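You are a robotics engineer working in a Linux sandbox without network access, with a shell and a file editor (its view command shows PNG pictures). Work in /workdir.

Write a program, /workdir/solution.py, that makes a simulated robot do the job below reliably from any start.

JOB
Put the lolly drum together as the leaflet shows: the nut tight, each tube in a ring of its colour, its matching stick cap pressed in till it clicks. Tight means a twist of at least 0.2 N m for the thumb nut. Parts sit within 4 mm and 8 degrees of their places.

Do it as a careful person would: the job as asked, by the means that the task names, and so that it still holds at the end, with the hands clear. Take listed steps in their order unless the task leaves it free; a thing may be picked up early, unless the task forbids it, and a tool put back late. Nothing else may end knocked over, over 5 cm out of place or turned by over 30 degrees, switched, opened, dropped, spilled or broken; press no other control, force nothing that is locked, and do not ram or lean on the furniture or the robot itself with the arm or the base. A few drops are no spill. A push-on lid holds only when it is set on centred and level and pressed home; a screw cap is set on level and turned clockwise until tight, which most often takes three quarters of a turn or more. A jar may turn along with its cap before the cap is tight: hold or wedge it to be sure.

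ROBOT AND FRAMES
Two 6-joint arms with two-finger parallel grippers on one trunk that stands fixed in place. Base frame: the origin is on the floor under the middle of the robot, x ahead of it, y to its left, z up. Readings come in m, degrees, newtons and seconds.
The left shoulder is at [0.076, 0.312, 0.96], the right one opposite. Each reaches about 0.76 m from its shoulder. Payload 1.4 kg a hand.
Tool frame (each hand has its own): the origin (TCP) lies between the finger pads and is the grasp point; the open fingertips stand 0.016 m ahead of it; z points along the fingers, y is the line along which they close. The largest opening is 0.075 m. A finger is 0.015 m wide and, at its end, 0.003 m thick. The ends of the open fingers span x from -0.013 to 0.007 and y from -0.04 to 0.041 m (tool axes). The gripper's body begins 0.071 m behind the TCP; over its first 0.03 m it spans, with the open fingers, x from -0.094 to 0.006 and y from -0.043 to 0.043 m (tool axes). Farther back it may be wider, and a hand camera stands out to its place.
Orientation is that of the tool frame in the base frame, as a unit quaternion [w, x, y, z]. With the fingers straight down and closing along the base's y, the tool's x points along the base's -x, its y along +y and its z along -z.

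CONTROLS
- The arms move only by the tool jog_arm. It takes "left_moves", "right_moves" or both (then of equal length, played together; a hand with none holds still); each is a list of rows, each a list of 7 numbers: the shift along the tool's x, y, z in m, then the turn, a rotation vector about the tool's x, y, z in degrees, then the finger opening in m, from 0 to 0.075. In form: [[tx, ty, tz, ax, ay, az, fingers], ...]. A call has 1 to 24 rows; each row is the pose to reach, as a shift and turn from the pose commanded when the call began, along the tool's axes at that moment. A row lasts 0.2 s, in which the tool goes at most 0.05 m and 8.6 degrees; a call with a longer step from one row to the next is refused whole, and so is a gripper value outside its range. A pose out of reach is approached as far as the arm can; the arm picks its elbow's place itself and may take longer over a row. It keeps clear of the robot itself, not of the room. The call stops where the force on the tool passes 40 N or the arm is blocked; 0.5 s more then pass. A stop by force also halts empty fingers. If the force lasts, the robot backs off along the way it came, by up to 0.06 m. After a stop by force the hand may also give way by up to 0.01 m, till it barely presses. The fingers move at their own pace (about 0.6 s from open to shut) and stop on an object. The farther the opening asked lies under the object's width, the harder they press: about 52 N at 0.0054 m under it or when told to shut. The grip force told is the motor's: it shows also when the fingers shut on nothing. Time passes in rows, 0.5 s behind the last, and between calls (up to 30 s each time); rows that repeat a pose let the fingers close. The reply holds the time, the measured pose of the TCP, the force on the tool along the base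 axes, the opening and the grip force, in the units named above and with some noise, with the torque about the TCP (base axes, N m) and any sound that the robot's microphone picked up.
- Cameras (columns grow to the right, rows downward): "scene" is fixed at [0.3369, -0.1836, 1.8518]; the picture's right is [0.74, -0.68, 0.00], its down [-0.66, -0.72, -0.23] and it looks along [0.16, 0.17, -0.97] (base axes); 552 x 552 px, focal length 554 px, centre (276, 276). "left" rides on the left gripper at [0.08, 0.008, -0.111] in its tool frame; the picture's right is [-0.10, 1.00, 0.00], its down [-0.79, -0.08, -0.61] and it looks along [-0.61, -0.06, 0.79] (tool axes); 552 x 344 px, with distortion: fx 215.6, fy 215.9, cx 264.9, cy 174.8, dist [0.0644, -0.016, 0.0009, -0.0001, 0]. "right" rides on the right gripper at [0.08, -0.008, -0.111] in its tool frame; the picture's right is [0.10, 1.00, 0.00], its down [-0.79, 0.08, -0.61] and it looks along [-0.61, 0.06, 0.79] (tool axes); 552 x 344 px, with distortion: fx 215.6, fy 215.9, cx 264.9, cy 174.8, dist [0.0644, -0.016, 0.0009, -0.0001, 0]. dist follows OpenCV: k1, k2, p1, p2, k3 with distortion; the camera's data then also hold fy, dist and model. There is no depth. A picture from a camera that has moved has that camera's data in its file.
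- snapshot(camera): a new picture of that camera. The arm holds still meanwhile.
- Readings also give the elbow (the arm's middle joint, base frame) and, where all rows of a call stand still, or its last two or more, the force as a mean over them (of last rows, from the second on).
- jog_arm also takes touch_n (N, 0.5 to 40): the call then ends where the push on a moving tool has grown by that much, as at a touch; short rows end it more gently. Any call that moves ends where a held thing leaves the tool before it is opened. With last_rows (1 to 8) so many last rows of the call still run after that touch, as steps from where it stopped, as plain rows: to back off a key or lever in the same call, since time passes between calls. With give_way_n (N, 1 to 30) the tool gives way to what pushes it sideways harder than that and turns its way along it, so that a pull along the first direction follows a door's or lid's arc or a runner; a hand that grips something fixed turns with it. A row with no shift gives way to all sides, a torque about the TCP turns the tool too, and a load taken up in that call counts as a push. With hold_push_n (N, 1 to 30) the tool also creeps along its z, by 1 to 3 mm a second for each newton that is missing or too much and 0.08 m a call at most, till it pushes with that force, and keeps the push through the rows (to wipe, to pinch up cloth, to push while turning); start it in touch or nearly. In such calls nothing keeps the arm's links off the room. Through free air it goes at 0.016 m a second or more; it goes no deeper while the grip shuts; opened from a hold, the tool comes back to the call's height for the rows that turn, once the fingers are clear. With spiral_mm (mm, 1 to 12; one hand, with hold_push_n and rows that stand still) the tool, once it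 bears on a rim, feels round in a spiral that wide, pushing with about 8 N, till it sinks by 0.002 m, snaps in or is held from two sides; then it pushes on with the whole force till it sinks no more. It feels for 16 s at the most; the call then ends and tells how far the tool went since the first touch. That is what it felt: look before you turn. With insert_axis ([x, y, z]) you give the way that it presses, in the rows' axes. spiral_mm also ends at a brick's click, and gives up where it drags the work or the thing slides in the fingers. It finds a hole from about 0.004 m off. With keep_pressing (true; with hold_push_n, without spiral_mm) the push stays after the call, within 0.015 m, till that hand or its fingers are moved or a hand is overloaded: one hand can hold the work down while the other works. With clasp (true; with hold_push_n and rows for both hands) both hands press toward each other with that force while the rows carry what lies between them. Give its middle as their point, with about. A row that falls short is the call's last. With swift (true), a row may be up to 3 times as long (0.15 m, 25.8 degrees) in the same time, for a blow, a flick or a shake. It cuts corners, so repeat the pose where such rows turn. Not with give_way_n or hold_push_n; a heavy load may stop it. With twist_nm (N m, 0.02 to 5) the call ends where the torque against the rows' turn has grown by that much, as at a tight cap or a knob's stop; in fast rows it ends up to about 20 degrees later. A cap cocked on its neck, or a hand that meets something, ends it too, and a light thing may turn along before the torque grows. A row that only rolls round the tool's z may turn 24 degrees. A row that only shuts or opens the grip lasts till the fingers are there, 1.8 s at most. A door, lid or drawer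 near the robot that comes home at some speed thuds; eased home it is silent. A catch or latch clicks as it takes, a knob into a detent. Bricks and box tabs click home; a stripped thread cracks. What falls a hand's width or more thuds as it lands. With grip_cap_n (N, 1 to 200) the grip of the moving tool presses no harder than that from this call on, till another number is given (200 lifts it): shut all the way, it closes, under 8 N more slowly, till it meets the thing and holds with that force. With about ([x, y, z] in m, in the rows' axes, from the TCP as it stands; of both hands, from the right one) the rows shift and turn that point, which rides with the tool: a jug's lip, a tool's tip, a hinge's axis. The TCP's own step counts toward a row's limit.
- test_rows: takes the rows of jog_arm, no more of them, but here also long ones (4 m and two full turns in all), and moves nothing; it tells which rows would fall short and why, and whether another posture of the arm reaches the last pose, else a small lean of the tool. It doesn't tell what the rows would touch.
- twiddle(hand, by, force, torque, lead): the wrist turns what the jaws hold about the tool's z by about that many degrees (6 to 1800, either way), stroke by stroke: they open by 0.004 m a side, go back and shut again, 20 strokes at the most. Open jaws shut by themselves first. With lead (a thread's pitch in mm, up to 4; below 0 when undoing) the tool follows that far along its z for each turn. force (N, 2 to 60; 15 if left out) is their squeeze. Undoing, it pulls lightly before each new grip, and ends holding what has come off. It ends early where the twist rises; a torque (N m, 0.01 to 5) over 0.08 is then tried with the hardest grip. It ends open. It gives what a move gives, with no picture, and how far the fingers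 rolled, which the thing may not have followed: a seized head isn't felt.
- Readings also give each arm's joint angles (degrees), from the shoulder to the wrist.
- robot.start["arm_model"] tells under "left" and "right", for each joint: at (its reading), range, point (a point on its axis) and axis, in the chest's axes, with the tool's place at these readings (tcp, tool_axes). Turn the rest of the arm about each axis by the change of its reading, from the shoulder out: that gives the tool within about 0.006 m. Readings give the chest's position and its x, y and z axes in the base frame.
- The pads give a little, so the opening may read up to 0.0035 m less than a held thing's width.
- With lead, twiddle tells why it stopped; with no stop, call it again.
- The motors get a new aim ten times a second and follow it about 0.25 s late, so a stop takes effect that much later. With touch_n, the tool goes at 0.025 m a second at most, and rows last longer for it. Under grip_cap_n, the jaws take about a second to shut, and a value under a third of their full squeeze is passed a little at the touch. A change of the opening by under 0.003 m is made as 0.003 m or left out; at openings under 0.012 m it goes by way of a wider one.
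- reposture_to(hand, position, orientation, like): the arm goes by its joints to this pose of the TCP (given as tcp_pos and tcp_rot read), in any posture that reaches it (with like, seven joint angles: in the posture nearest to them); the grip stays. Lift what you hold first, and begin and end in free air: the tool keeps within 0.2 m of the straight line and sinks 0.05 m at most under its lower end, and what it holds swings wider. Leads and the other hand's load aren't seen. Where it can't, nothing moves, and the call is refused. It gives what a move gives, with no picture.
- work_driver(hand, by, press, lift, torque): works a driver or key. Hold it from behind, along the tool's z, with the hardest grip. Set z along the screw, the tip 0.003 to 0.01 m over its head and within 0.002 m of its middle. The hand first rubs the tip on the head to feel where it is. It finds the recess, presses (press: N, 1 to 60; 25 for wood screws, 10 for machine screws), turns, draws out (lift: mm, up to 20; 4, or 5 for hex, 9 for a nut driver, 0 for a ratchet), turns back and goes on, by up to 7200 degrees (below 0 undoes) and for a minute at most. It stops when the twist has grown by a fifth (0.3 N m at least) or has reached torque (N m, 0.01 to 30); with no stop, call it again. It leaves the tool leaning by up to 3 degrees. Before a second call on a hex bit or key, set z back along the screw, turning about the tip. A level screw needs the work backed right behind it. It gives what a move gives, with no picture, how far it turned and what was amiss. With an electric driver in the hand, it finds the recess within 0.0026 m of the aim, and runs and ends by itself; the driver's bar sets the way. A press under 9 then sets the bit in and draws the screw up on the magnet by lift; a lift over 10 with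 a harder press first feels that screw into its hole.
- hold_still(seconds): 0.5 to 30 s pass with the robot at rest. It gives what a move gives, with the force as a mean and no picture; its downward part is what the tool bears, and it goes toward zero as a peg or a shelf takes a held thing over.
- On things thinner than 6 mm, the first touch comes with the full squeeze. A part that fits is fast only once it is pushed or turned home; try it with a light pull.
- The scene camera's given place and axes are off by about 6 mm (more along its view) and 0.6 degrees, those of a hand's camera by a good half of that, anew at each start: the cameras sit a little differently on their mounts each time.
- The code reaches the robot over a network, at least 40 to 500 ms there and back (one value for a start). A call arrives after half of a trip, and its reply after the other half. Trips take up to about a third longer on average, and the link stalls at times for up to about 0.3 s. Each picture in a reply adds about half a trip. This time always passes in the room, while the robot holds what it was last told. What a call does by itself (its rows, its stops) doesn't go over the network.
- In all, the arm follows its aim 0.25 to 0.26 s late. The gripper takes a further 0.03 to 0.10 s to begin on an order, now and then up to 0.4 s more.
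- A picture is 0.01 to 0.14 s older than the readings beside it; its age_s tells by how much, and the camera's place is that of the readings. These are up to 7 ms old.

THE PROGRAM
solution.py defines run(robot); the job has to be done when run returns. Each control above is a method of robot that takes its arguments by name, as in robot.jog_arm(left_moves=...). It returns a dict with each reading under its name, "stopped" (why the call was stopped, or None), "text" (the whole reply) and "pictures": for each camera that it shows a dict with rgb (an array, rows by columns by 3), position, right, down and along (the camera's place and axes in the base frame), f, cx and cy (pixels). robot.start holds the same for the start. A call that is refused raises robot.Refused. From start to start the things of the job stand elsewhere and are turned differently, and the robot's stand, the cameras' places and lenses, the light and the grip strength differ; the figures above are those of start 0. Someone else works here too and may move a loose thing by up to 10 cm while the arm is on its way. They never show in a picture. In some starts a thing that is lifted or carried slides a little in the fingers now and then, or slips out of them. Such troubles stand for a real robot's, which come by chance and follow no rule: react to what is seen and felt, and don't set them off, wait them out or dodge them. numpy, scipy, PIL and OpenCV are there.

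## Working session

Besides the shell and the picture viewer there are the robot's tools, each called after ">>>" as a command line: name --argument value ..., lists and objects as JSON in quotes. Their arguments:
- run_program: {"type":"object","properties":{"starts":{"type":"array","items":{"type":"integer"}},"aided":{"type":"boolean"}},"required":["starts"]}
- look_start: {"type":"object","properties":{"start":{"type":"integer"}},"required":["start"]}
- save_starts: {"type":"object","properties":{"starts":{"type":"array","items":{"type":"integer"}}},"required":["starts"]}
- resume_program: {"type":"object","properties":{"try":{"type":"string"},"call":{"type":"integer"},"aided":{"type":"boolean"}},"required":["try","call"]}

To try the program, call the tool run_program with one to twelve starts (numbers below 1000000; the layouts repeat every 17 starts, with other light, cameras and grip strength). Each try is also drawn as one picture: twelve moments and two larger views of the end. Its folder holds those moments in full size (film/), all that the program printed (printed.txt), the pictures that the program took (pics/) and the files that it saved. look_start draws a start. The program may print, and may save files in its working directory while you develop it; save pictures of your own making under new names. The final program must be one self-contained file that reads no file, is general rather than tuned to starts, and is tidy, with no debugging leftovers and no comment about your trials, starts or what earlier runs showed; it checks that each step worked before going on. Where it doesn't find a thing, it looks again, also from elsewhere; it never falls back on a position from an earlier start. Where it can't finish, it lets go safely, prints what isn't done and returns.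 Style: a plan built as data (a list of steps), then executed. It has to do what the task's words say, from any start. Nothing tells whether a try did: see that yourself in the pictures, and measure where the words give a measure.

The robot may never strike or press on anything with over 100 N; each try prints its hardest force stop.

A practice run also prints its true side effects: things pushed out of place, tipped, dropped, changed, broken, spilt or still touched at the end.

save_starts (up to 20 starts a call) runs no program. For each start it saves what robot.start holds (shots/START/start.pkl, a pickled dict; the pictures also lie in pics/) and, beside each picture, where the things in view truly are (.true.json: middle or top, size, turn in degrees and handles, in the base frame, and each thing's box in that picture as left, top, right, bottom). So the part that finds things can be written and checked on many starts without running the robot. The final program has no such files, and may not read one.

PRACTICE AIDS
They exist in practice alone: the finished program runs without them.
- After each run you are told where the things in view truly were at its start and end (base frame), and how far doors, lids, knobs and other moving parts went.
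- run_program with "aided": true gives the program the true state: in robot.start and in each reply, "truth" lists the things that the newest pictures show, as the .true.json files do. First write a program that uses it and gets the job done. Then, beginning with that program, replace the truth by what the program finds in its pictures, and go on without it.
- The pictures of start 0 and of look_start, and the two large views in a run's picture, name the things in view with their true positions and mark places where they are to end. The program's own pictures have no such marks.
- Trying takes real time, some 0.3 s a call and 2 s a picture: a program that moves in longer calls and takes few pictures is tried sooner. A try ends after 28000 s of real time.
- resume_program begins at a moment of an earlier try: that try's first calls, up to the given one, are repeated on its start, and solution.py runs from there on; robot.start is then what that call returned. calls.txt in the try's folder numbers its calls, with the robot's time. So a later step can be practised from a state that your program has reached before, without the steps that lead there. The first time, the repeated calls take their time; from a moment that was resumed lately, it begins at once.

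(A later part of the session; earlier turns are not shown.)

View /workdir/runs/037_start219/film.png

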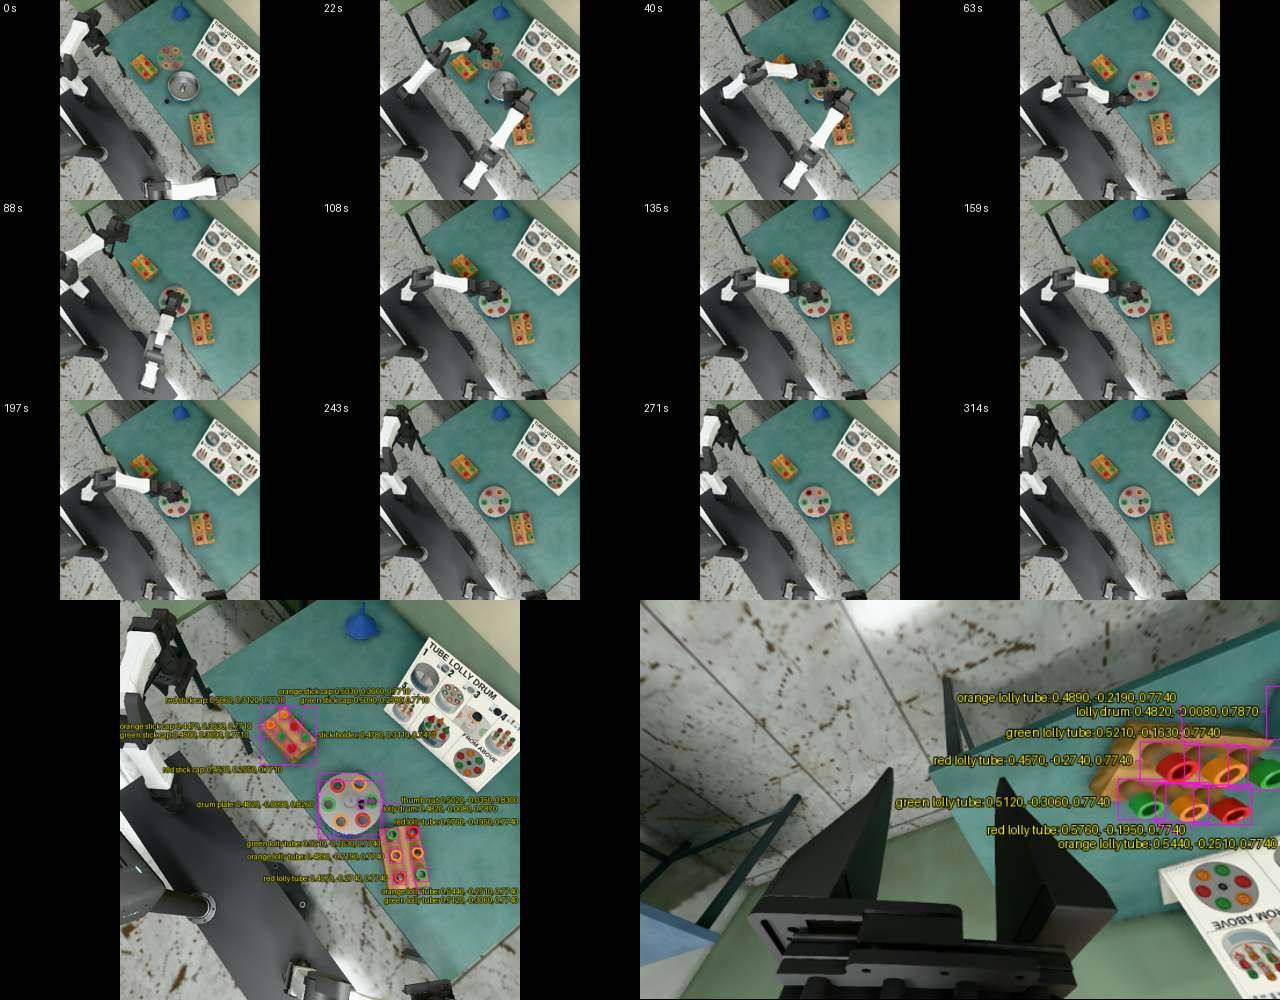

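```bash
cd /workdir; ls runs/037_start219 runs/037_start219/pics | head -80; sed -n 1,140p runs/037_start219/calls.txt | cut -c1-110 | tail -90
```

```text
runs/037_start219:
calls.txt
film
film.png
pics
printed.txt
solution.py

runs/037_start219/pics:
000_left.json
000_left.png
000_right.json
000_right.png
000_scene.json
000_scene.png
003_scene.json
003_scene.png
006_right.json
006_right.png
010_left.json
010_left.png
012_left.json
012_left.png
017_right.json
017_right.png
020_right.json
020_right.png
023_right.json
023_right.png
026_right.json
026_right.png
031_right.json
031_right.png
034_right.json
034_right.png
036_right.json
036_right.png
041_right.json
041_right.png
045_left.json
045_left.png
048_left.json
048_left.png
060_right.json
060_right.png
073_right.json
073_right.png
079_left.json
079_left.png
081_left.json
081_left.png
088_left.json
088_left.png
091_left.json
091_left.png
094_left.json
094_left.png
096_left.json
096_left.png
100_left.json
100_left.png
108_left.json
108_left.png
111_left.json
111_left.png
113_left.json
113_left.png
118_left.json
118_left.png
121_left.json
121_left.png
123_left.json
123_left.png
127_left.json
127_left.png
129_left.json
129_left.png
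132_left.json
132_left.png
136_left.json
51 81.0 s jog_arm
52 82.0 s jog_arm
53 83.0 s jog_arm
54 84.0 s jog_arm
55 87.6 s jog_arm
56 88.5 s jog_arm
57 89.5 s jog_arm
58 91.3 s jog_arm
59 91.3 s snapshot
60 96.8 s jog_arm
61 97.8 s jog_arm
62 102.2 s jog_arm
63 102.3 s snapshot
64 104.5 s jog_arm
65 104.5 s snapshot
66 105.8 s jog_arm
67 106.8 s jog_arm
68 107.8 s jog_arm
69 108.8 s jog_arm
70 109.7 s jog_arm
71 109.8 s snapshot
72 110.9 s jog_arm
73 111.8 s jog_arm
74 111.9 s snapshot
75 114.0 s jog_arm
76 114.1 s snapshot
77 115.6 s jog_arm
78 115.6 s snapshot
79 116.9 s jog_arm
80 117.9 s jog_arm
81 118.9 s jog_arm
82 118.9 s snapshot
83 120.0 s jog_arm
84 121.0 s jog_arm
85 122.0 s jog_arm
86 123.0 s jog_arm
87 123.9 s jog_arm
88 124.9 s jog_arm
89 125.0 s snapshot
90 127.2 s jog_arm
91 127.3 s snapshot
92 128.6 s jog_arm
93 128.7 s snapshot
94 129.8 s jog_arm
95 130.8 s jog_arm
96 131.7 s jog_arm
97 132.7 s jog_arm
98 132.8 s snapshot
99 134.9 s jog_arm
100 134.9 s snapshot
101 136.2 s jog_arm
102 136.3 s snapshot
103 137.4 s jog_arm
104 138.3 s jog_arm
105 139.3 s jog_arm
106 139.4 s snapshot
107 141.5 s jog_arm
108 141.5 s snapshot
109 142.8 s jog_arm
110 142.9 s snapshot
111 144.0 s jog_arm
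112 145.0 s jog_arm
113 145.9 s jog_arm
114 146.0 s snapshot
115 147.1 s jog_arm
116 147.2 s snapshot
117 148.3 s jog_arm
118 149.2 s jog_arm
119 149.3 s snapshot
120 150.4 s jog_arm
121 151.4 s jog_arm
122 152.4 s jog_arm
123 153.3 s jog_arm
124 154.3 s jog_arm
125 154.3 s snapshot
126 156.4 s jog_arm
127 156.5 s snapshot
128 157.8 s jog_arm
129 157.8 s snapshot
130 159.0 s jog_arm
131 159.9 s jog_arm
132 160.9 s jog_arm
133 161.0 s snapshot
134 163.5 s jog_arm
135 163.6 s snapshot
136 164.8 s jog_arm
137 164.9 s snapshot
138 166.2 s jog_arm
139 167.2 s jog_arm
140 168.2 s jog_arm
```

```bash
cd /workdir && ls runs/037_start219/pics/*_left.png | tr '\n' ' ' | sed 's#runs/037_start219/pics/##g'; cat tmp/mont.py tmp/crop.py; cat dev/z_dev.py; cat dev/x_nut.py; cat tmp/nut.sh
```

```text
000_left.png 010_left.png 012_left.png 045_left.png 048_left.png 079_left.png 081_left.png 088_left.png 091_left.png 094_left.png 096_left.png 100_left.png 108_left.png 111_left.png 113_left.png 118_left.png 121_left.png 123_left.png 127_left.png 129_left.png 132_left.png 136_left.png 138_left.png 141_left.png 148_left.png 150_left.png 152_left.png 157_left.png 159_left.png 161_left.png 172_left.png 183_left.png 190_left.png 201_left.png 203_left.png 205_left.png 209_left.png 211_left.png 213_left.png 222_left.png 233_left.png 239_left.png 241_left.png 243_left.png 248_left.png 254_left.png 262_left.png 270_left.png 277_left.png 284_left.png import sys,cv2,numpy as np,glob
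def mont(ims,cols,out,scale=1):
    h=max(i.shape[0] for i in ims);w=max(i.shape[1] for i in ims)
    rows=(len(ims)+cols-1)//cols
    M=np.zeros((rows*h,cols*w,3),'u1')
    for k,i in enumerate(ims): M[k//cols*h:k//cols*h+i.shape[0],k%cols*w:k%cols*w+i.shape[1]]=i
    if scale!=1: M=cv2.resize(M,None,fx=scale,fy=scale,interpolation=cv2.INTER_CUBIC if scale>1 else cv2.INTER_AREA)
    cv2.imwrite(out,M)
if __name__=='__main__':
    ims=[]
    for f in sys.argv[3:]:
        i=cv2.imread(f);cv2.putText(i,f.split('/')[-1][:-4],(4,14),0,0.5,(0,255,255),1);ims.append(i)
    mont(ims,int(sys.argv[1]),'/workdir/tmp/a.png',float(sys.argv[2]))
import sys,cv2
sys.path.insert(0,'/workdir/tmp')
from mont import mont
# args: cols size  file:cx:cy:half ...
ims=[]
S=int(sys.argv[2])
for a in sys.argv[3:]:
    f,x,y,h=a.split(':');x,y,h=int(x),int(y),int(h)
    i=cv2.imread(f);i=cv2.copyMakeBorder(i,h,h,h,h,0)[y:y+2*h,x:x+2*h]
    i=cv2.resize(i,(S,S),interpolation=cv2.INTER_CUBIC)[::-1,::-1].copy() if 'scene' not in f else cv2.resize(i,(S,S),interpolation=cv2.INTER_CUBIC)
    cv2.putText(i,f.split('/')[-1][:-4],(4,14),0,0.5,(0,255,255),1);ims.append(i)
mont(ims,int(sys.argv[1]),'/workdir/tmp/a.png')
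import pickle as _pk
np.set_printoptions(precision=1, suppress=True, linewidth=220)
_N = [0, 0, 0]
_PICS = []
def mm(v): return (np.asarray(v) * 1e3).round(1)
def note(*a):
    with open('log.txt', 'a') as f: print('[%d %ds]' % (_N[0], _N[2]), *a, file=f)
class Spy:
    def __init__(s, robot): s.r = robot; s.start = robot.start; s.Refused = robot.Refused; s.truth = robot.start.get('truth')
    def __getattr__(s, name):
        def call(**kw):
            _N[0] += 1; r = getattr(s.r, name)(**kw)
            _N[2] = r.get('t', _N[2])
            if r.get('truth'): s.truth = r['truth']
            if r.get('stopped'): note('STOP', r['stopped'])
            extra = {k: v for k, v in r.items() if not k.startswith(('left', 'right', 'chest', 'pictures', 'text', 'truth', 'stopped')) and k != 't' and v and 'stops so far' not in k and 'joints allow' not in k}
            extra.update({k: v for k, v in r.items() if k.startswith(('left ', 'right ')) and 'joints allow' not in k})
            if extra: note('EXTRA', extra)
            if name == 'snapshot': _PICS.append(r['pictures'][kw['camera']])
            return r
        return call
    def true(s, name):
        return [(t['centre'], t['yaw'], t['tilt']) for t in s.truth or [] if name in t['name']]
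    def near(s, body):
        if not s.truth: return ''
        name = {'dark': 'nut'}.get(body.pieces[0][5], body.pieces[0][5] + (' lolly tube' if body.pieces[0][2] > .016 else ' stick'))
        L = s.true(name)
        if not L: return ''
        c, _, tilt = min(L, key=lambda t: flat(np.array(t[0]) - body.p)); P = s.true('plate')
        if not P: return ('T', mm(c).tolist(), tilt)
        d = np.array(c) - P[0][0]
        if name != 'nut': d = min((d - rot_z(P[0][1]) @ r for r, _ in RINGS), key=flat)
        return 'T %s tilt %s' % (mm(d), tilt)
_fit = fit
def fit(view, body, others=(), **kw):
    out = _fit(view, body, others, **kw)
    _N[1] += 1
    _pk.dump(dict(pic=_PICS[-1], p=view.p.copy(), R=view.R.copy(), hidden=view.hidden > 0.5, body=(body.pieces, body.p.copy(), body.R.copy()), out=(out.p.copy(), out.R.copy()),
                  others=[(o.pieces, o.p.copy(), o.R.copy()) for o in others], kw=kw), open('fit_%03d_%03d.pkl' % (_N[1], _N[0]), 'wb'))
    note('fit', _N[1], body.pieces[0][5], len(body.pieces), 'seen', out.seen, 'sup %.2f' % out.support, 'moved', mm(out.p - body.p), 'turn', np.degrees(rotvec(out.R @ body.R.T)))
    return out

def save_state(job, tag):
    arms = (job.left, job.right); robot = job.robot
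    job.robot = job.left.robot = job.right.robot = None
    keep = [a.reply for a in arms]
    for a in arms: a.reply = {k: v for k, v in a.reply.items() if k not in ('pictures', 'truth')}
    def pack(o):
        if isinstance(o, Body): return ('B', o.pieces, o.p, o.R)
        if isinstance(o, Arm): return ('A', o.side, pack(o.__dict__))
        if isinstance(o, dict): return {k: pack(v) for k, v in o.items()}
        if isinstance(o, list): return [pack(v) for v in o]
        return o
    _pk.dump((pack(job.__dict__), list(_N)), open('state_%s.pkl' % tag, 'wb'))
    job.robot = job.left.robot = job.right.robot = robot
    note('STATE', tag)
def load_state(robot, path):
    def un(o):
        if isinstance(o, tuple) and o and isinstance(o[0], str) and o[0] == 'B': return Body(*o[1:])
        if isinstance(o, tuple) and o and isinstance(o[0], str) and o[0] == 'A':
            a = Arm.__new__(Arm); a.weight = 0.0; a.__dict__.update(un(o[2])); a.robot = robot; return a
        if isinstance(o, dict): return {k: un(v) for k, v in o.items()}
        if isinstance(o, list): return [un(v) for v in o]
        return o
    d, n = _pk.load(open(path, 'rb')); _N[:] = n
    job = Job.__new__(Job); job.__dict__.update(un(d)); job.robot = robot
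    return job
def _where():
    import sys, traceback
    return '>'.join(f.name for f in traceback.extract_tb(sys.exc_info()[2])[1:])
NOSCENE = False
def trick(job, arm, name): pass
def dev_start(job):
    del PLAN[5:]
    return job, 0
def save_state(job, tag): pass
for d in /workdir/runs/$1_*; do echo "## ${d##*/} $(awk '/===== 2 /,/===== 3 /' $d/log.txt | grep -E 'choose|shut' | sed 's/  */ /g; s/^\[[0-9]* [0-9]*s\]//' | cut -c1-52| tr '\n' ';')"; awk '/===== 4 /,/===== 5 /' $d/log.txt | grep -E "TRICK|gauged|landed|TROUBLE|felt" | sed 's/  */ /g; s/^\[[0-9]* [0-9]*s\]//' | tr '\n' ';' | cut -c1-520; echo; done
```

```bash
cd /workdir && cat dev/b_parts.py; cat dev/b_fit.py
```

```text
# ---------------------------------------------------------------- parts (origin: middle of the foot)

TABLE, WHOLE_TABLE = 0.72, ((0.37, 0.80), (-0.45, 0.50))
DRUM_RADIUS, RIM, STUD_TOP = 0.0974, 0.0923, 0.134
PLATE_TOP, HUB_TOP = 0.004, 0.028
TUBE_LENGTH, COLLAR = 0.092, 0.0714
CAP_LENGTH, FLANGE, PLUG = 0.083, 0.0563, 0.046
NUT_HEIGHT = 0.016
SKIN = 1e-4
MIDDLE = np.zeros(3)

RINGS = [(0.066 * level(60 * k), COLOURS[k % 3]) for k in range(6)]
TUBE_SLOTS = [np.array([(k % 3 - 1) * 0.064, (0.5 - k // 3) * 0.064, 0.008]) for k in range(6)]
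CAP_SLOTS = [np.array([(k % 3 - 1) * 0.054, (0.5 - k // 3) * 0.056, 0.010]) for k in range(6)]

DRUM = [(0, 0, DRUM_RADIUS, RIM - 0.003, RIM, 'shiny'), (0, 0, 0.0908, RIM, RIM + SKIN, 'inside'),
        (0, 0, 0.0032, 0.121, STUD_TOP, 'stud')]
PLATE = [(0, 0, 0.097, PLATE_TOP - SKIN, PLATE_TOP, 'steel'), (0, 0, 0.019, PLATE_TOP, HUB_TOP, 'hub'),
         (0, 0, 0.0043, HUB_TOP, HUB_TOP + SKIN, 'bore')]
PLATE += [(*spot[:2], radius, PLATE_TOP, PLATE_TOP + k * SKIN, paint) for spot, colour in RINGS
          for k, radius, paint in ((1, 0.0235, colour), (2, 0.0153, 'hole'))]
NUT = [(0, 0, 0.0148, 0.007, NUT_HEIGHT, 'dark'), (0, 0, 0.0042, NUT_HEIGHT, NUT_HEIGHT + SKIN, 'bore'),
       (0, 0, 0.01, 0, 0.007, 'blind')]


def tube(colour, foot=MIDDLE, sunk=0.0):
    """A tube's pieces, without the length that is sunk in a hole."""
    x, y, z = foot
    pieces = [(x, y, 0.017, z + COLLAR, z + TUBE_LENGTH, colour), (x, y, 0.013, z + max(sunk, 0.004), z + COLLAR, 'steel tube'),
              (x, y, 0.01015, z + TUBE_LENGTH, z + TUBE_LENGTH + SKIN, 'bore')]
    return pieces if sunk else pieces + [(x, y, 0.0095, z, z + 0.004, 'steel tube')]


def cap(colour, foot=MIDDLE, sunk=0.0):
    """A cap's pieces, without the length that is sunk in a hole."""
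    x, y, z = foot
    pieces = [(x, y, 0.0153, z + FLANGE - 0.003, z + FLANGE, colour), (x, y, 0.0062, z + FLANGE, z + CAP_LENGTH - 0.0022, colour),
              (x, y, 0.004, z + CAP_LENGTH - 0.0022, z + CAP_LENGTH, colour)]
    stem = [(x, y, 0.0086, z + PLUG, z + FLANGE - 0.003, colour), (x, y, 0.0027, z + max(sunk, 0.0008), z + PLUG, colour)]
    return pieces if sunk > 0.04 else pieces + stem


def circle(middle, radius, count=24):
    return np.asarray(middle) + radius * np.array([level(a) for a in np.arange(count) * 360 / count])


def colour_at(view, middle, radius):
    """The paint of a level ring."""
    return max(COLOURS, key=lambda colour: view.paint(colour, circle(middle, radius)).mean())


def label_yaw(view, drum):
    """The drum's yaw from its two blue labels, whose middles lie across the key of the post."""
    turns = np.arange(-180, 180, 0.25)
    ring = circle((0, 0, 0), 1.0, len(turns)) @ rot_z(-180).T
    pixels = view.project(drum.at(0.093 * ring[:, None] + np.outer(np.arange(0.032, 0.069, 0.003), UP)))
    shown = view.shows(pixels) & (ring @ ((view.p - drum.p) @ drum.R) > 0.123)[:, None]
    blue = np.sum(view.sample(view.maps['blue'], pixels) * shown, 1) / np.maximum(shown.sum(1), 1)
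    evidence = (shown.sum(1) > 4) * (blue - 0.35)
    yaws = np.arange(-90, 90, 0.25)
    scores = (np.abs(wrap(turns - yaws[:, None] - 90, 180)) < 60) @ evidence
    if scores.max() < 8:
        raise Trouble("the drum's label does not show")
    return drum.yaw + yaws[scores.argmax()]


# Things are found from above by circles (paint, middle, radius, weight) at one height.
DRUM_MARKS = [('steel', MIDDLE, 0.094, 0.5), ('steel', MIDDLE, 0.06, 0.5), ('table', MIDDLE, 0.08, -1), ('steel', MIDDLE, 0.108, -0.5),
              ('painted', MIDDLE, 0.066, -1), ('bright', MIDDLE, 0.094, 1), ('bright', MIDDLE, 0.102, -1)]
NUT_MARKS = [('table', MIDDLE, 0.024, 1), ('table', MIDDLE, 0.008, -1), ('painted', MIDDLE, 0.008, -1),
             ('bright', MIDDLE, 0.024, 1), ('bright', MIDDLE, 0.009, -1)]
RACK_MARKS = [('steel', MIDDLE, 0.05, -0.35), ('steel', MIDDLE, 0.02, -0.35)]
RING_MARK = ((0.0195, 1), (0.006, -0.5), (0.031, -0.5))
TUBE_MARK = ((0.0135, 1), (0.003, -0.33), (0.025, -0.67))
CAP_MARK = ((0.011, 0.5), (0.003, 0.5), (0.023, -1))


def marks(spots, mark):
    return [(paint, spot, radius, weight / len(spots)) for spot, paint in spots for radius, weight in mark]


def search(view, marks, height, taken, yaws, zone, cell=0.002):
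    """The best place on the table for a pattern, outside the circles taken: middle, yaw and score."""
    border = int(0.12 / cell)
    x, y = np.meshgrid(*(np.arange(low - border * cell, high + border * cell, cell) for low, high in zone), indexing='ij')
    pixels = view.project(np.stack([x, y, np.full_like(x, TABLE + height)], -1))
    shown, rings = view.shows(pixels), {}
    for paint, radius in {(mark[0], mark[2]) for mark in marks}:
        span = np.arange(-int(radius / cell) - 2, int(radius / cell) + 3)
        kernel = ramp(np.abs(np.hypot(*np.meshgrid(span, span)) - radius / cell), 1.5, 0.5)
        rings[paint, radius] = cv2.filter2D(view.sample(view.maps[paint], pixels) * shown, -1, kernel / kernel.sum())
    x, y = x[border:-border, border:-border], y[border:-border, border:-border]
    barred = sum((np.hypot(x - p[0], y - p[1]) < radius for p, radius in taken), np.zeros(x.shape, np.float32))
    best = (None, 0.0, -np.inf)
    for yaw in yaws:
        score = -9 * barred
        for paint, middle, radius, weight in marks:
            i, j = border + np.rint(rot_z(yaw) @ middle / cell).astype(int)[:2]
            score += weight * rings[paint, radius][i:i + x.shape[0], j:j + x.shape[1]]
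        if score.max() > best[2]:
            best = (np.array([x.flat[score.argmax()], y.flat[score.argmax()], TABLE]), yaw, score.max())
    return best
class Body:
    """Upright cylinders (x, y, radius, foot, top, paint) that move as one."""

    def __init__(self, pieces, p, R=np.eye(3)):
        self.pieces, self.p, self.R = pieces, np.array(p, float), R
        self.seen, self.support = 0, 0.0

    def at(self, local):
        return self.p + np.asarray(local) @ self.R.T

    def moved(self, shift):
        return Body(self.pieces, self.p + shift, self.R)

    def turned(self, turn, pivot=0.0):
        """The body, turned about the point of its axis at the height of pivot."""
        return Body(self.pieces, self.at(pivot * UP) - turn @ self.R @ (pivot * UP), turn @ self.R)

    @property
    def yaw(self):
        return np.degrees(np.arctan2(self.R[1, 0], self.R[0, 0]))

    @property
    def tilt(self):
        return np.degrees(np.arccos(min(self.R[2, 2], 1.0)))

    def depths(self, origin, rays):
        """How far along each ray each piece is met (inf where it is missed)."""
        x, y, r, z0, z1 = np.array([piece[:5] for piece in self.pieces]).T
        o, d = (origin - self.p) @ self.R, rays @ self.R
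        dx, dy, dz = (d[:, k:k + 1] for k in range(3))
        ox, oy, dz = o[0] - x, o[1] - y, dz + 1e-12
        a, b = dx * dx + dy * dy + 1e-12, ox * dx + oy * dy
        square = b * b - a * (ox * ox + oy * oy - r * r)
        root = np.sqrt(np.maximum(square, 0))
        ta, tb = (z0 - o[2]) / dz, (z1 - o[2]) / dz
        near = np.maximum((-b - root) / a, np.minimum(ta, tb))
        far = np.minimum((-b + root) / a, np.maximum(ta, tb))
        return np.where((square > 0) & (near <= far) & (near > 0), near, np.inf)

    def outline(self, view, others=(), spacing=2.5):
        """Visible edge points: body coordinates, picture normals, paints inside and outside."""
        eye = (view.p - self.p) @ self.R
        points, tangents, outward, owner = [], [], [], []
        for k, (x, y, r, z0, z1, paint) in enumerate(self.pieces):
            if paint == 'blind':
                continue
            step = spacing * np.linalg.norm(eye - (x, y, z1)) / view.f[0]
            a = np.linspace(0, 2 * np.pi, int(np.clip(2 * np.pi * r / step, 12, 160)), endpoint=False)
            radial = np.stack([np.cos(a), np.sin(a), 0 * a], -1)
            for z in ([z1] if z1 - z0 < 5e-4 else [z0, z1]):
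                points.append((x, y, z) + r * radial)
                tangents.append(np.cross(UP, radial))
                outward.append(radial)
                owner.append(np.full(len(a), k))
            gap = np.hypot(eye[0] - x, eye[1] - y)
            count = int(min((z1 - z0) * gap / np.linalg.norm(eye - (x, y, z1)) / step, 30))
            if count and gap > r:
                z = z0 + (np.arange(count) + 0.5) * (z1 - z0) / count
                for sign in (-1, 1):
                    a = np.arctan2(eye[1] - y, eye[0] - x) + sign * np.arccos(r / gap)
                    side = np.array([np.cos(a), np.sin(a), 0])
                    points.append((x, y, 0) + r * side + np.outer(z, UP))
                    tangents.append(np.tile(UP, (count, 1)))
                    outward.append(np.tile(side, (count, 1)))
                    owner.append(np.full(count, k))
        points, tangents, outward, owner = map(np.concatenate, (points, tangents, outward, owner))
        pixels = view.project(self.at(points))
        depth = (self.at(points) - view.p) @ view.R[:, 2]
        along = view.project(self.at(points + 1e-4 * tangents)) - pixels
        normals = along[:, ::-1] * (1, -1) / (np.linalg.norm(along, axis=1, keepdims=True) + 1e-9)
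        away = view.project(self.at(points + 1e-4 * outward)) - pixels
        normals *= np.where(np.sum(normals * away, 1, keepdims=True) < 0, -1, 1)
        bodies = [self, *others]
        paints = np.array([piece[5] for body in bodies for piece in body.pieces] + ['none'])

        def met(offset):
            rays = view.rays(pixels + offset * normals)
            table = np.hstack([body.depths(view.p, rays) for body in bodies] + [np.full((len(rays), 1), 99.0)])
            return table.argmin(1), table.min(1)
        (inner, _), (outer, outer_depth) = met(-0.6), met(0.6)
        keep = view.shows(pixels) & (depth > 0.02) & (inner == owner) & (outer != owner)
        keep &= (outer_depth > depth - 0.004) & (paints[inner] != paints[outer])
        self.owner = owner[keep]  #DEV
        return points[keep], normals[keep], paints[inner][keep], paints[outer][keep]


def contrast(view, pixels, inner, outer):
    """For pixels across edges: a value that falls where the expected edge is, and whether there is one."""
    out = np.zeros(pixels.shape[:2], np.float32)
    known = np.zeros(len(pixels), bool)
    cues = [(inner == 'bore', 'bright', -2)]
    cues += [(side == paint.split()[-1], paint, sign) for side, sign in ((inner, 1), (outer, -1))
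             for paint in ('red', 'green', 'pure orange', 'dark')]
    cues += [(inner == 'shiny', 'bright', 2), (outer == 'shiny', 'bright', -2)]
    for pick, paint, sign in cues:
        pick = pick & ~known
        if pick.any():
            out[pick] = sign * view.sample(view.maps[paint], pixels[pick])
            known |= pick
    return out, known


def find_edges(view, pixels, normals, inner, outer, reach):
    """Where the edge truly lies along each normal (pixels), and how plain it is."""
    steps = np.arange(-reach - 3, reach + 3.1, 0.5)
    path = pixels[:, None] + steps[:, None] * normals[:, None]
    rgb = view.sample(view.rgb, path)
    value, known = contrast(view, path, inner, outer)
    change = 3.2 * np.linalg.norm(rgb[:, 4:-8] - rgb[:, 8:-4], axis=2)
    fall = value[:, 3:-9] - value[:, 9:-3]
    response = np.where(known[:, None], np.maximum(fall, 0) * np.sqrt(np.minimum(change, 1.5) + 0.1), change)
    offsets = steps[6:-6]
    response *= view.sample(view.hidden, path[:, 6:-6]) < 0.5
    best = np.argmax(np.minimum(response, 0.3 + 0.2 * response) * (1 - 0.3 * (offsets / reach) ** 2), 1)
    rows = np.arange(len(pixels))
    window = rgb[rows[:, None], best[:, None] + np.arange(1, 12)]
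    way = window[:, 0] - window[:, -1]
    slope = np.maximum(np.einsum('nkc,nc->nk', window[:, :-2] - window[:, 2:], way), 0) ** 2 + 1e-15
    return offsets[best] + slope @ np.arange(-2, 2.1, 0.5) / slope.sum(1), ramp(response[rows, best], 0.05, 0.25)


def shift_onto(view, body, others, reach):
    """Slide the body across the picture to where its outline matches best."""
    points, normals, inner, outer = body.outline(view, others, spacing=5)
    if len(points) < 8:
        return
    pixels = view.project(body.at(points))
    line = np.arange(-reach, reach + 1, 2.0)
    shifts = np.stack(np.meshgrid(line, line), -1).reshape(-1, 2)
    a, b = ((pixels + s * normals)[:, None] + shifts for s in (-2.5, 2.5))
    (inside, known), (outside, _) = contrast(view, a, inner, outer), contrast(view, b, inner, outer)
    change = 1.6 * np.linalg.norm(view.sample(view.rgb, a) - view.sample(view.rgb, b), axis=2)
    score = np.where(known[:, None], np.clip(inside - outside, -0.3, 0.6), np.minimum(change, 0.3))
    score = np.mean(score * view.shows(b), 0)
    best = shifts[np.argmax(score * (1 - 0.15 * np.sum(shifts ** 2, 1) / reach ** 2))]
    middle = body.at(points.mean(0))
    ray = view.rays(view.project(middle) + best)
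    body.p = body.p + view.p + ray * np.linalg.norm(middle - view.p) / np.linalg.norm(ray) - middle


def fit(view, body, others=(), slide=0, reaches=(6, 4, 2.5, 2), shift=(0.02, 0.02, 0.02), turn=(5, 5, 10), pivot=0.0):
    """The body, moved to match the picture.

    Its axis at the height of pivot may be off by shift (m), and the body by turn (degrees); both are given for the
    level line of sight, the level line across it and the upright. Slide and reaches (pixels) say how far to search.
    """
    pivot = pivot * UP
    p0, R0, body = body.at(pivot), body.R, body.moved(0.0)
    axes = np.kron(np.eye(2), rot_z(bearing(p0 - view.p)))
    prior = axes @ np.diag(1 / np.array([*shift, *np.radians(turn)]) ** 2) @ axes.T
    if slide:
        shift_onto(view, body, others, slide)
    for reach in reaches:
        points, normals, inner, outer = body.outline(view, others)
        if len(points) < 8:
            return body
        pixels = view.project(body.at(points))
        offset, weight = find_edges(view, pixels, normals, inner, outer, reach)
        target = np.sum(pixels * normals, 1) + offset
        for scale in (reach, reach / 2, reach / 3):
            world, centre = body.at(points), body.at(pivot)
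            across = np.sum(view.project(world) * normals, 1)
            slope = np.stack([np.sum(view.project(world + e) * normals, 1) - across for e in 1e-5 * np.eye(3)], 1) / 1e-5
            J = np.hstack([slope, np.cross(world - centre, slope)])
            miss = target - across
            w = weight / (1 + (miss / scale) ** 2) ** 2 / 1.5 ** 2
            drift = np.concatenate([centre - p0, rotvec(body.R @ R0.T)])
            step = np.linalg.solve(J.T @ (J * w[:, None]) + prior, J.T @ (w * miss) - prior @ drift)
            body.R = rot(step[3:]) @ body.R
            body.p = centre + step[:3] - body.R @ pivot
        miss = miss - J @ step
    good = (weight > 0.3) & (np.abs(miss) < 1.0)
    body.seen, body.support = int(good.sum()), good.mean()
    body.dbg = (points, normals, inner, outer, target, weight, miss)  #DEV
    body.spread = np.sqrt(np.diag(np.linalg.inv(J.T @ (J * w[:, None]) + prior)))  #DEV
    return body


def locate(view, guesses, others=(), least=0.5, slide=0, **options):
    """Where a thing stands: the first guess is fitted, and if that matches poorly, all are, searching wider."""
    found = fit(view, guesses[0], others, slide=slide, **options)
    if found.support < least + 0.15:
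        wider = {**options, 'slide': max(slide, 24), 'reaches': (10, 8, 6, 4, 2.5, 2)}
        found = max([found] + [fit(view, guess, others, **wider) for guess in guesses], key=lambda body: body.support)
    if found.support < least or found.seen < 10:
        raise Trouble('a thing does not show where it was expected')
    return found
```

```bash
cd /workdir && P=runs/037_start219/pics; python3 tmp/crop.py 6 250 $(for n in 045 048 079 081 088 091 094 096 100 108 111 113 118 121 123 127 132 138 148 157 161 172 183 190; do echo $P/${n}_left.png:272:205:70; done)
```

```text
(no output)
```

View /workdir/tmp/a.png

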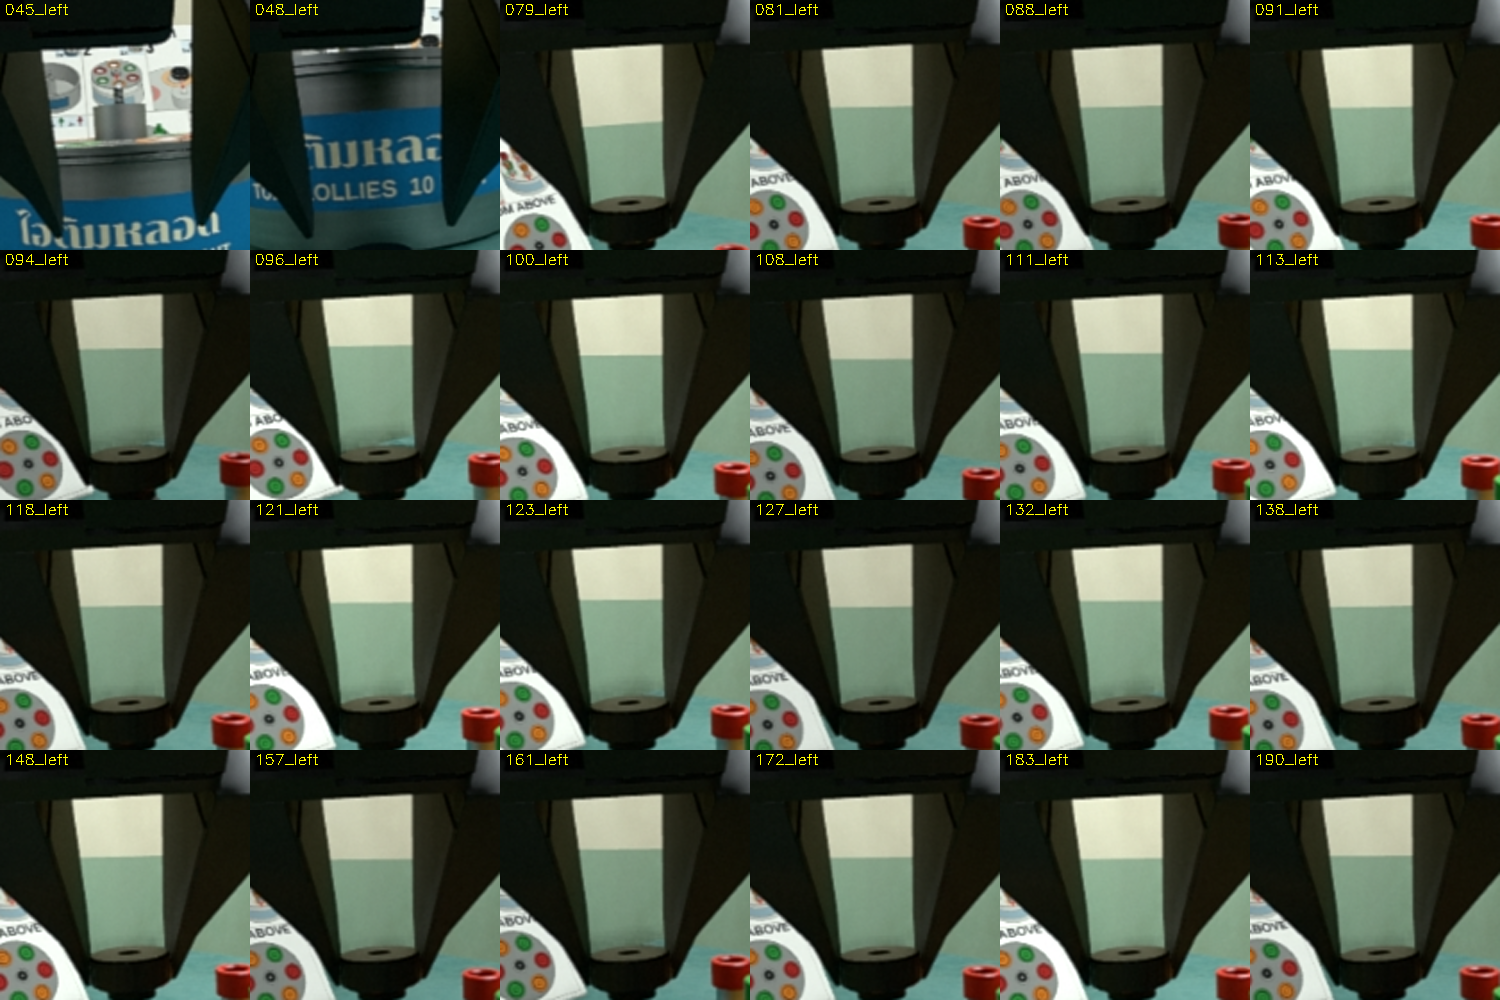

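```bash
cd /workdir && P=runs/037_start219/pics; python3 tmp/crop.py 6 250 $(for n in 081 091 094 096 108 111 113 121 123 132 138 150 152 161 201 203 205 211 213 222 233 239 241 243; do echo $P/${n}_left.png:268:125:55; done)
```

```text
(no output)
```

View /workdir/tmp/a.png

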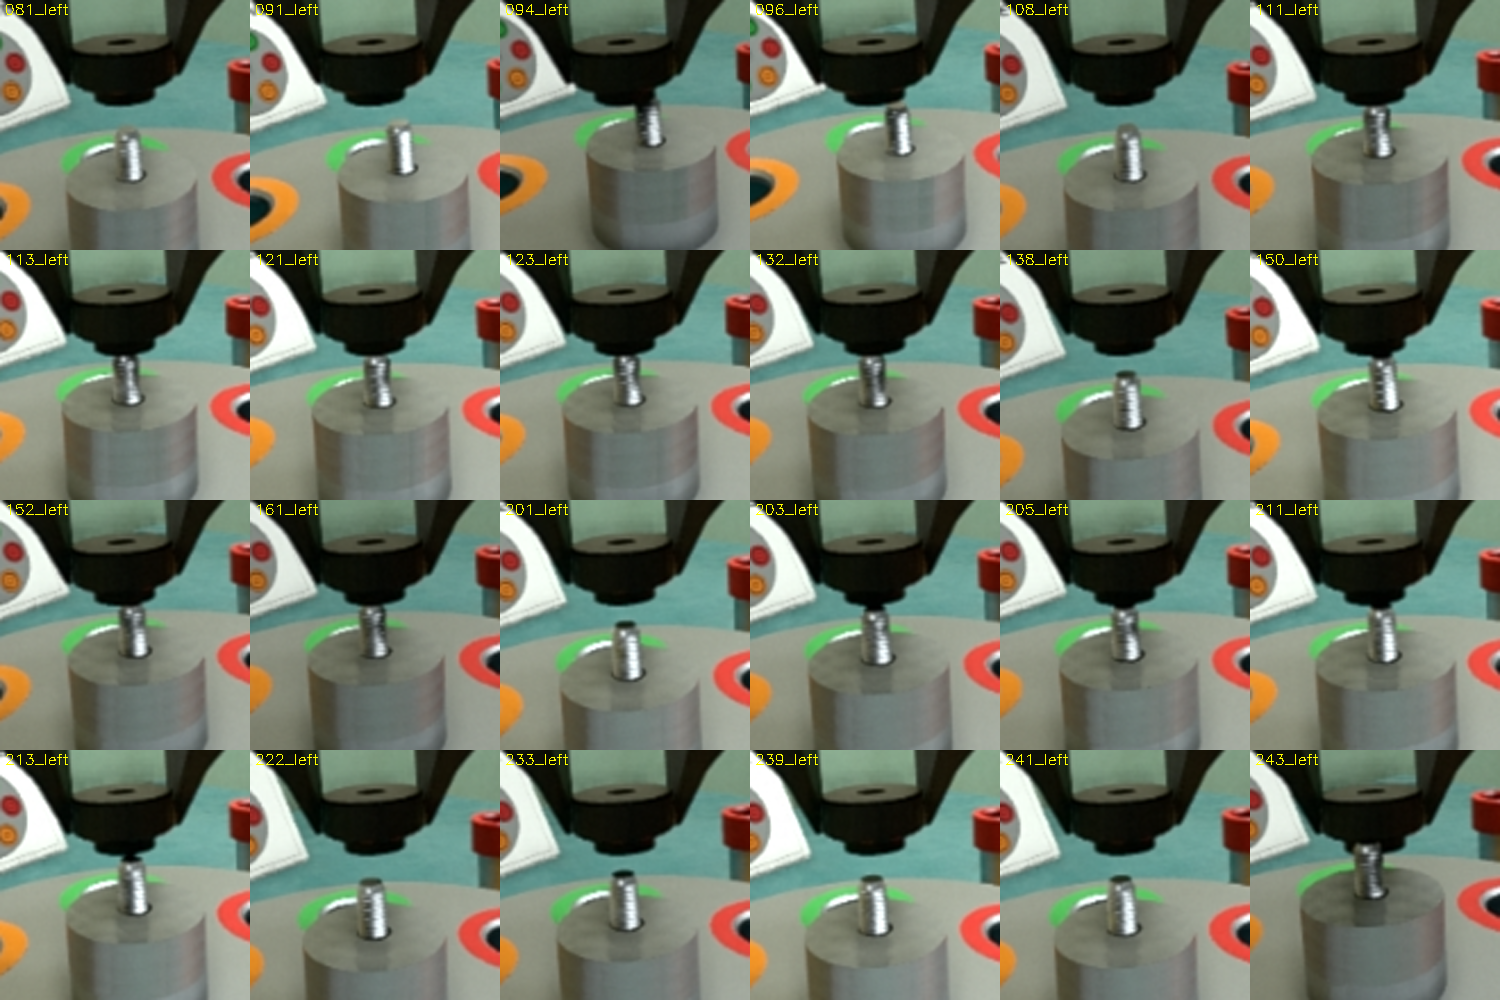

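```bash
cd /workdir && P=runs/037_start212/pics; ls $P/*.png | sed 's#.*/##' | tr '\n' ' '; python3 tmp/mont.py 3 0.8 $(ls $P/*_scene.png | head -3) $(ls $P/*_left.png | sed -n 2,4p)
```

```text
000_left.png 000_right.png 000_scene.png 004_scene.png 007_right.png 010_left.png 012_left.png 036_scene.png 039_right.png 043_scene.png 046_right.png 050_scene.png 053_right.png 058_scene.png 061_right.png 
```

View /workdir/tmp/a.png

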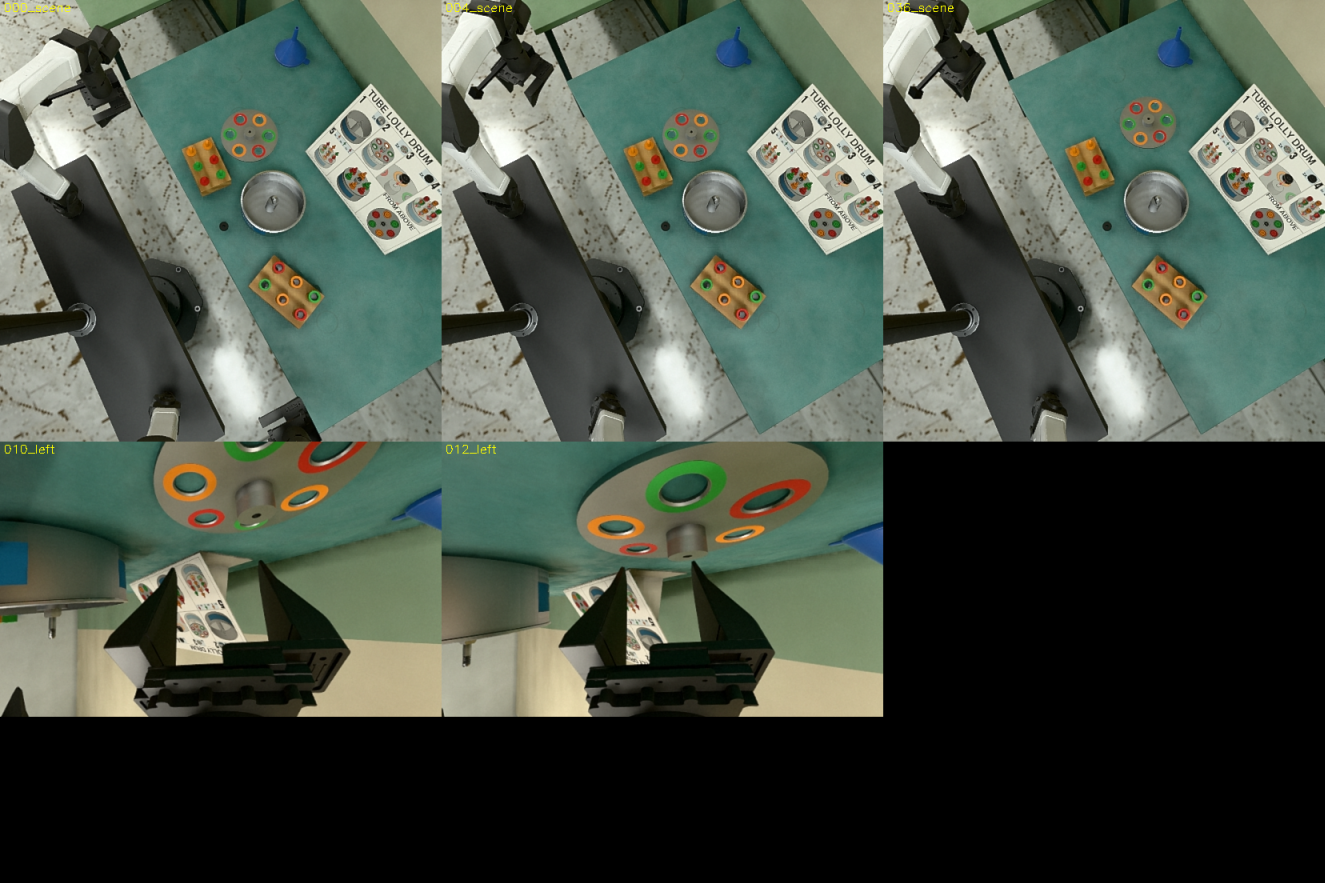

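```bash
cd /workdir && cat tmp/lib.py; cat dev/b_vis.py | head -75; cat runs/037_start212/pics/010_left.json; ls runs | tail -60 | tr '\n' ' '
```

```text
import sys,pickle,json,os,time;sys.path[:0]=['/workdir/dev','/workdir/tmp']
from dbg import draw,mont,calib
for f in ('a_geo','b_vis','b_fit','b_parts','c_arm'):
    if os.path.exists(f'/workdir/dev/{f}.py'): exec(compile(open(f'/workdir/dev/{f}.py').read(),f,'exec'))
def shots():
    for s in sorted(map(int,os.listdir('/workdir/shots'))):
        yield s,pickle.load(open(f'/workdir/shots/{s}/start.pkl','rb')),json.load(open(f'/workdir/shots/{s}/pics/000_scene.true.json'))['things']
# ---------------------------------------------------------------- pictures

COLOURS = ('red', 'green', 'orange')
TABLE_TINT, TABLE_BRIGHTNESS = np.array([0.76, 1.18, 1.06]), 0.52


class View:
    """A picture with its camera, and maps of how much each pixel looks like each paint."""

    def __init__(self, picture):
        u, _, vt = np.linalg.svd(np.column_stack([picture['right'], picture['down'], picture['along']]))
        self.R, self.p = u @ vt, np.array(picture['position'], float)
        self.f = np.array([picture['f'], picture.get('fy', picture['f'])])
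        self.c = np.array([picture['cx'], picture['cy']]) - 0.5
        self.dist = np.array(picture.get('dist', np.zeros(5)), float)
        rgb = np.asarray(picture['rgb'], np.float32) / 255
        self.size = np.array(rgb.shape[1::-1])
        self.hidden = np.zeros(rgb.shape[:2], np.float32)
        hue, sat, val = cv2.split(cv2.cvtColor(cv2.blur(rgb, (5, 5)), cv2.COLOR_RGB2HSV))
        table = (hue > 135) & (hue < 200) & (sat > 0.25) & (val > 0.15) & (rgb[..., 1] > 0.1)
        if table.mean() > 0.02:
            tint = np.median(rgb[table] / rgb[table].mean(1, keepdims=True), 0)
            gain = np.clip(TABLE_BRIGHTNESS / np.median(val[table]), 1.0, 2.2)
            rgb = rgb * (gain * np.clip((TABLE_TINT / tint) ** 0.7, 0.85, 1.18)).astype(np.float32)
        self.rgb = rgb
        hue, sat, val = cv2.split(cv2.cvtColor(cv2.GaussianBlur(rgb, (0, 0), 0.7), cv2.COLOR_RGB2HSV))
        hue = (hue + 60) % 360 - 60
        lit = ramp(sat * val, 0.08, 0.2)
        self.maps = {
            'red': lit * ramp(sat, 0.25, 0.6) * ramp(hue, 22, 8) * ramp(hue, -35, -20),
            'orange': lit * ramp(sat, 0.25, 0.6) * ramp(hue, 8, 18) * ramp(hue, 46, 26),
            'green': lit * ramp(sat, 0.2, 0.5) * ramp(hue, 70, 100) * ramp(hue, 165, 145),
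            'blue': lit * ramp(sat, 0.45, 0.7) * ramp(hue, 185, 197) * ramp(hue, 235, 220),
            'dark': ramp(val, 0.36, 0.14) * (1 - ramp(sat * val, 0.08, 0.16)),
            'steel': ramp(sat, 0.4, 0.15) * ramp(val, 0.15, 0.3),
            'table': ramp(sat, 0.15, 0.3) * ramp(hue, 145, 160) * ramp(hue, 200, 188),
            'bright': val}
        self.maps['pure orange'] = self.maps['orange'] * (0.3 + 1.4 * sat ** 2)
        self.maps['painted'] = np.max([self.maps[colour] for colour in COLOURS], 0)

    def distort(self, xy):
        k1, k2, p1, p2, k3 = self.dist
        x, y = xy[..., 0], xy[..., 1]
        r2 = np.minimum(x * x + y * y, 3.5)
        k = 1 + r2 * (k1 + r2 * (k2 + r2 * k3))
        return np.stack([x * k + 2 * p1 * x * y + p2 * (r2 + 2 * x * x),
                         y * k + p1 * (r2 + 2 * y * y) + 2 * p2 * x * y], -1)

    def project(self, points):
        q = (points - self.p) @ self.R
        return self.distort(q[..., :2] / np.maximum(q[..., 2:], 1e-3)) * self.f + self.c

    def rays(self, pixels):
        want = (pixels - self.c) / self.f
        xy = want.copy()
        for _ in range(6):
            xy += want - self.distort(xy)
        return np.concatenate([xy, np.ones_like(xy[..., :1])], -1) @ self.R.T

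    def shows(self, pixels, margin=3):
        inside = np.all((pixels > margin) & (pixels < self.size - 1 - margin), -1)
        return inside & (self.sample(self.hidden, pixels) < 0.5)

    @staticmethod
    def sample(image, pixels):
        xy = np.clip(pixels, -1e4, 1e4).astype(np.float32)
        values = cv2.remap(image, xy.reshape(len(xy), -1, 2), None, cv2.INTER_LINEAR, borderMode=cv2.BORDER_REPLICATE)
        return values.reshape(xy.shape[:-1] + image.shape[2:])

    def paint(self, name, points):
        return self.sample(self.maps[name], self.project(points))
{"position": [0.5625, 0.3958, 0.8313], "right": [0.6653, 0.7429, 0.0752], "down": [0.0298, -0.1271, 0.9915], "along": [0.7461, -0.6573, -0.1067], "f": 215.6, "cx": 264.9, "cy": 174.8, "fy": 215.9, "dist": [0.0644, -0.016, 0.0009, -0.0001, 0], "model": "radial", "age_s": 0.088}028_start59 028_start60 028_start61 028_start62 028_start64 028_start65 029_start105 029_start106 029_start113 029_start117 029_start123 029_start126 029_start127 029_start130 029_start132 029_start135 029_start137 029_start139 030_start123 031_start123 032_start123 033_start123 034_start123 034_start66 034_start67 034_start68 034_start69 034_start70 034_start71 034_start72 035_start200 035_start201 035_start202 035_start203 035_start204 035_start205 035_start206 035_start207 035_start208 035_start209 035_start210 035_start211 036_start100 036_start134 036_start202 036_start73 036_start83 036_start90 037_start212 037_start213 037_start214 037_start215 037_start216 037_start217 037_start218 037_start219 037_start220 037_start221 037_start222 037_start223 
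```

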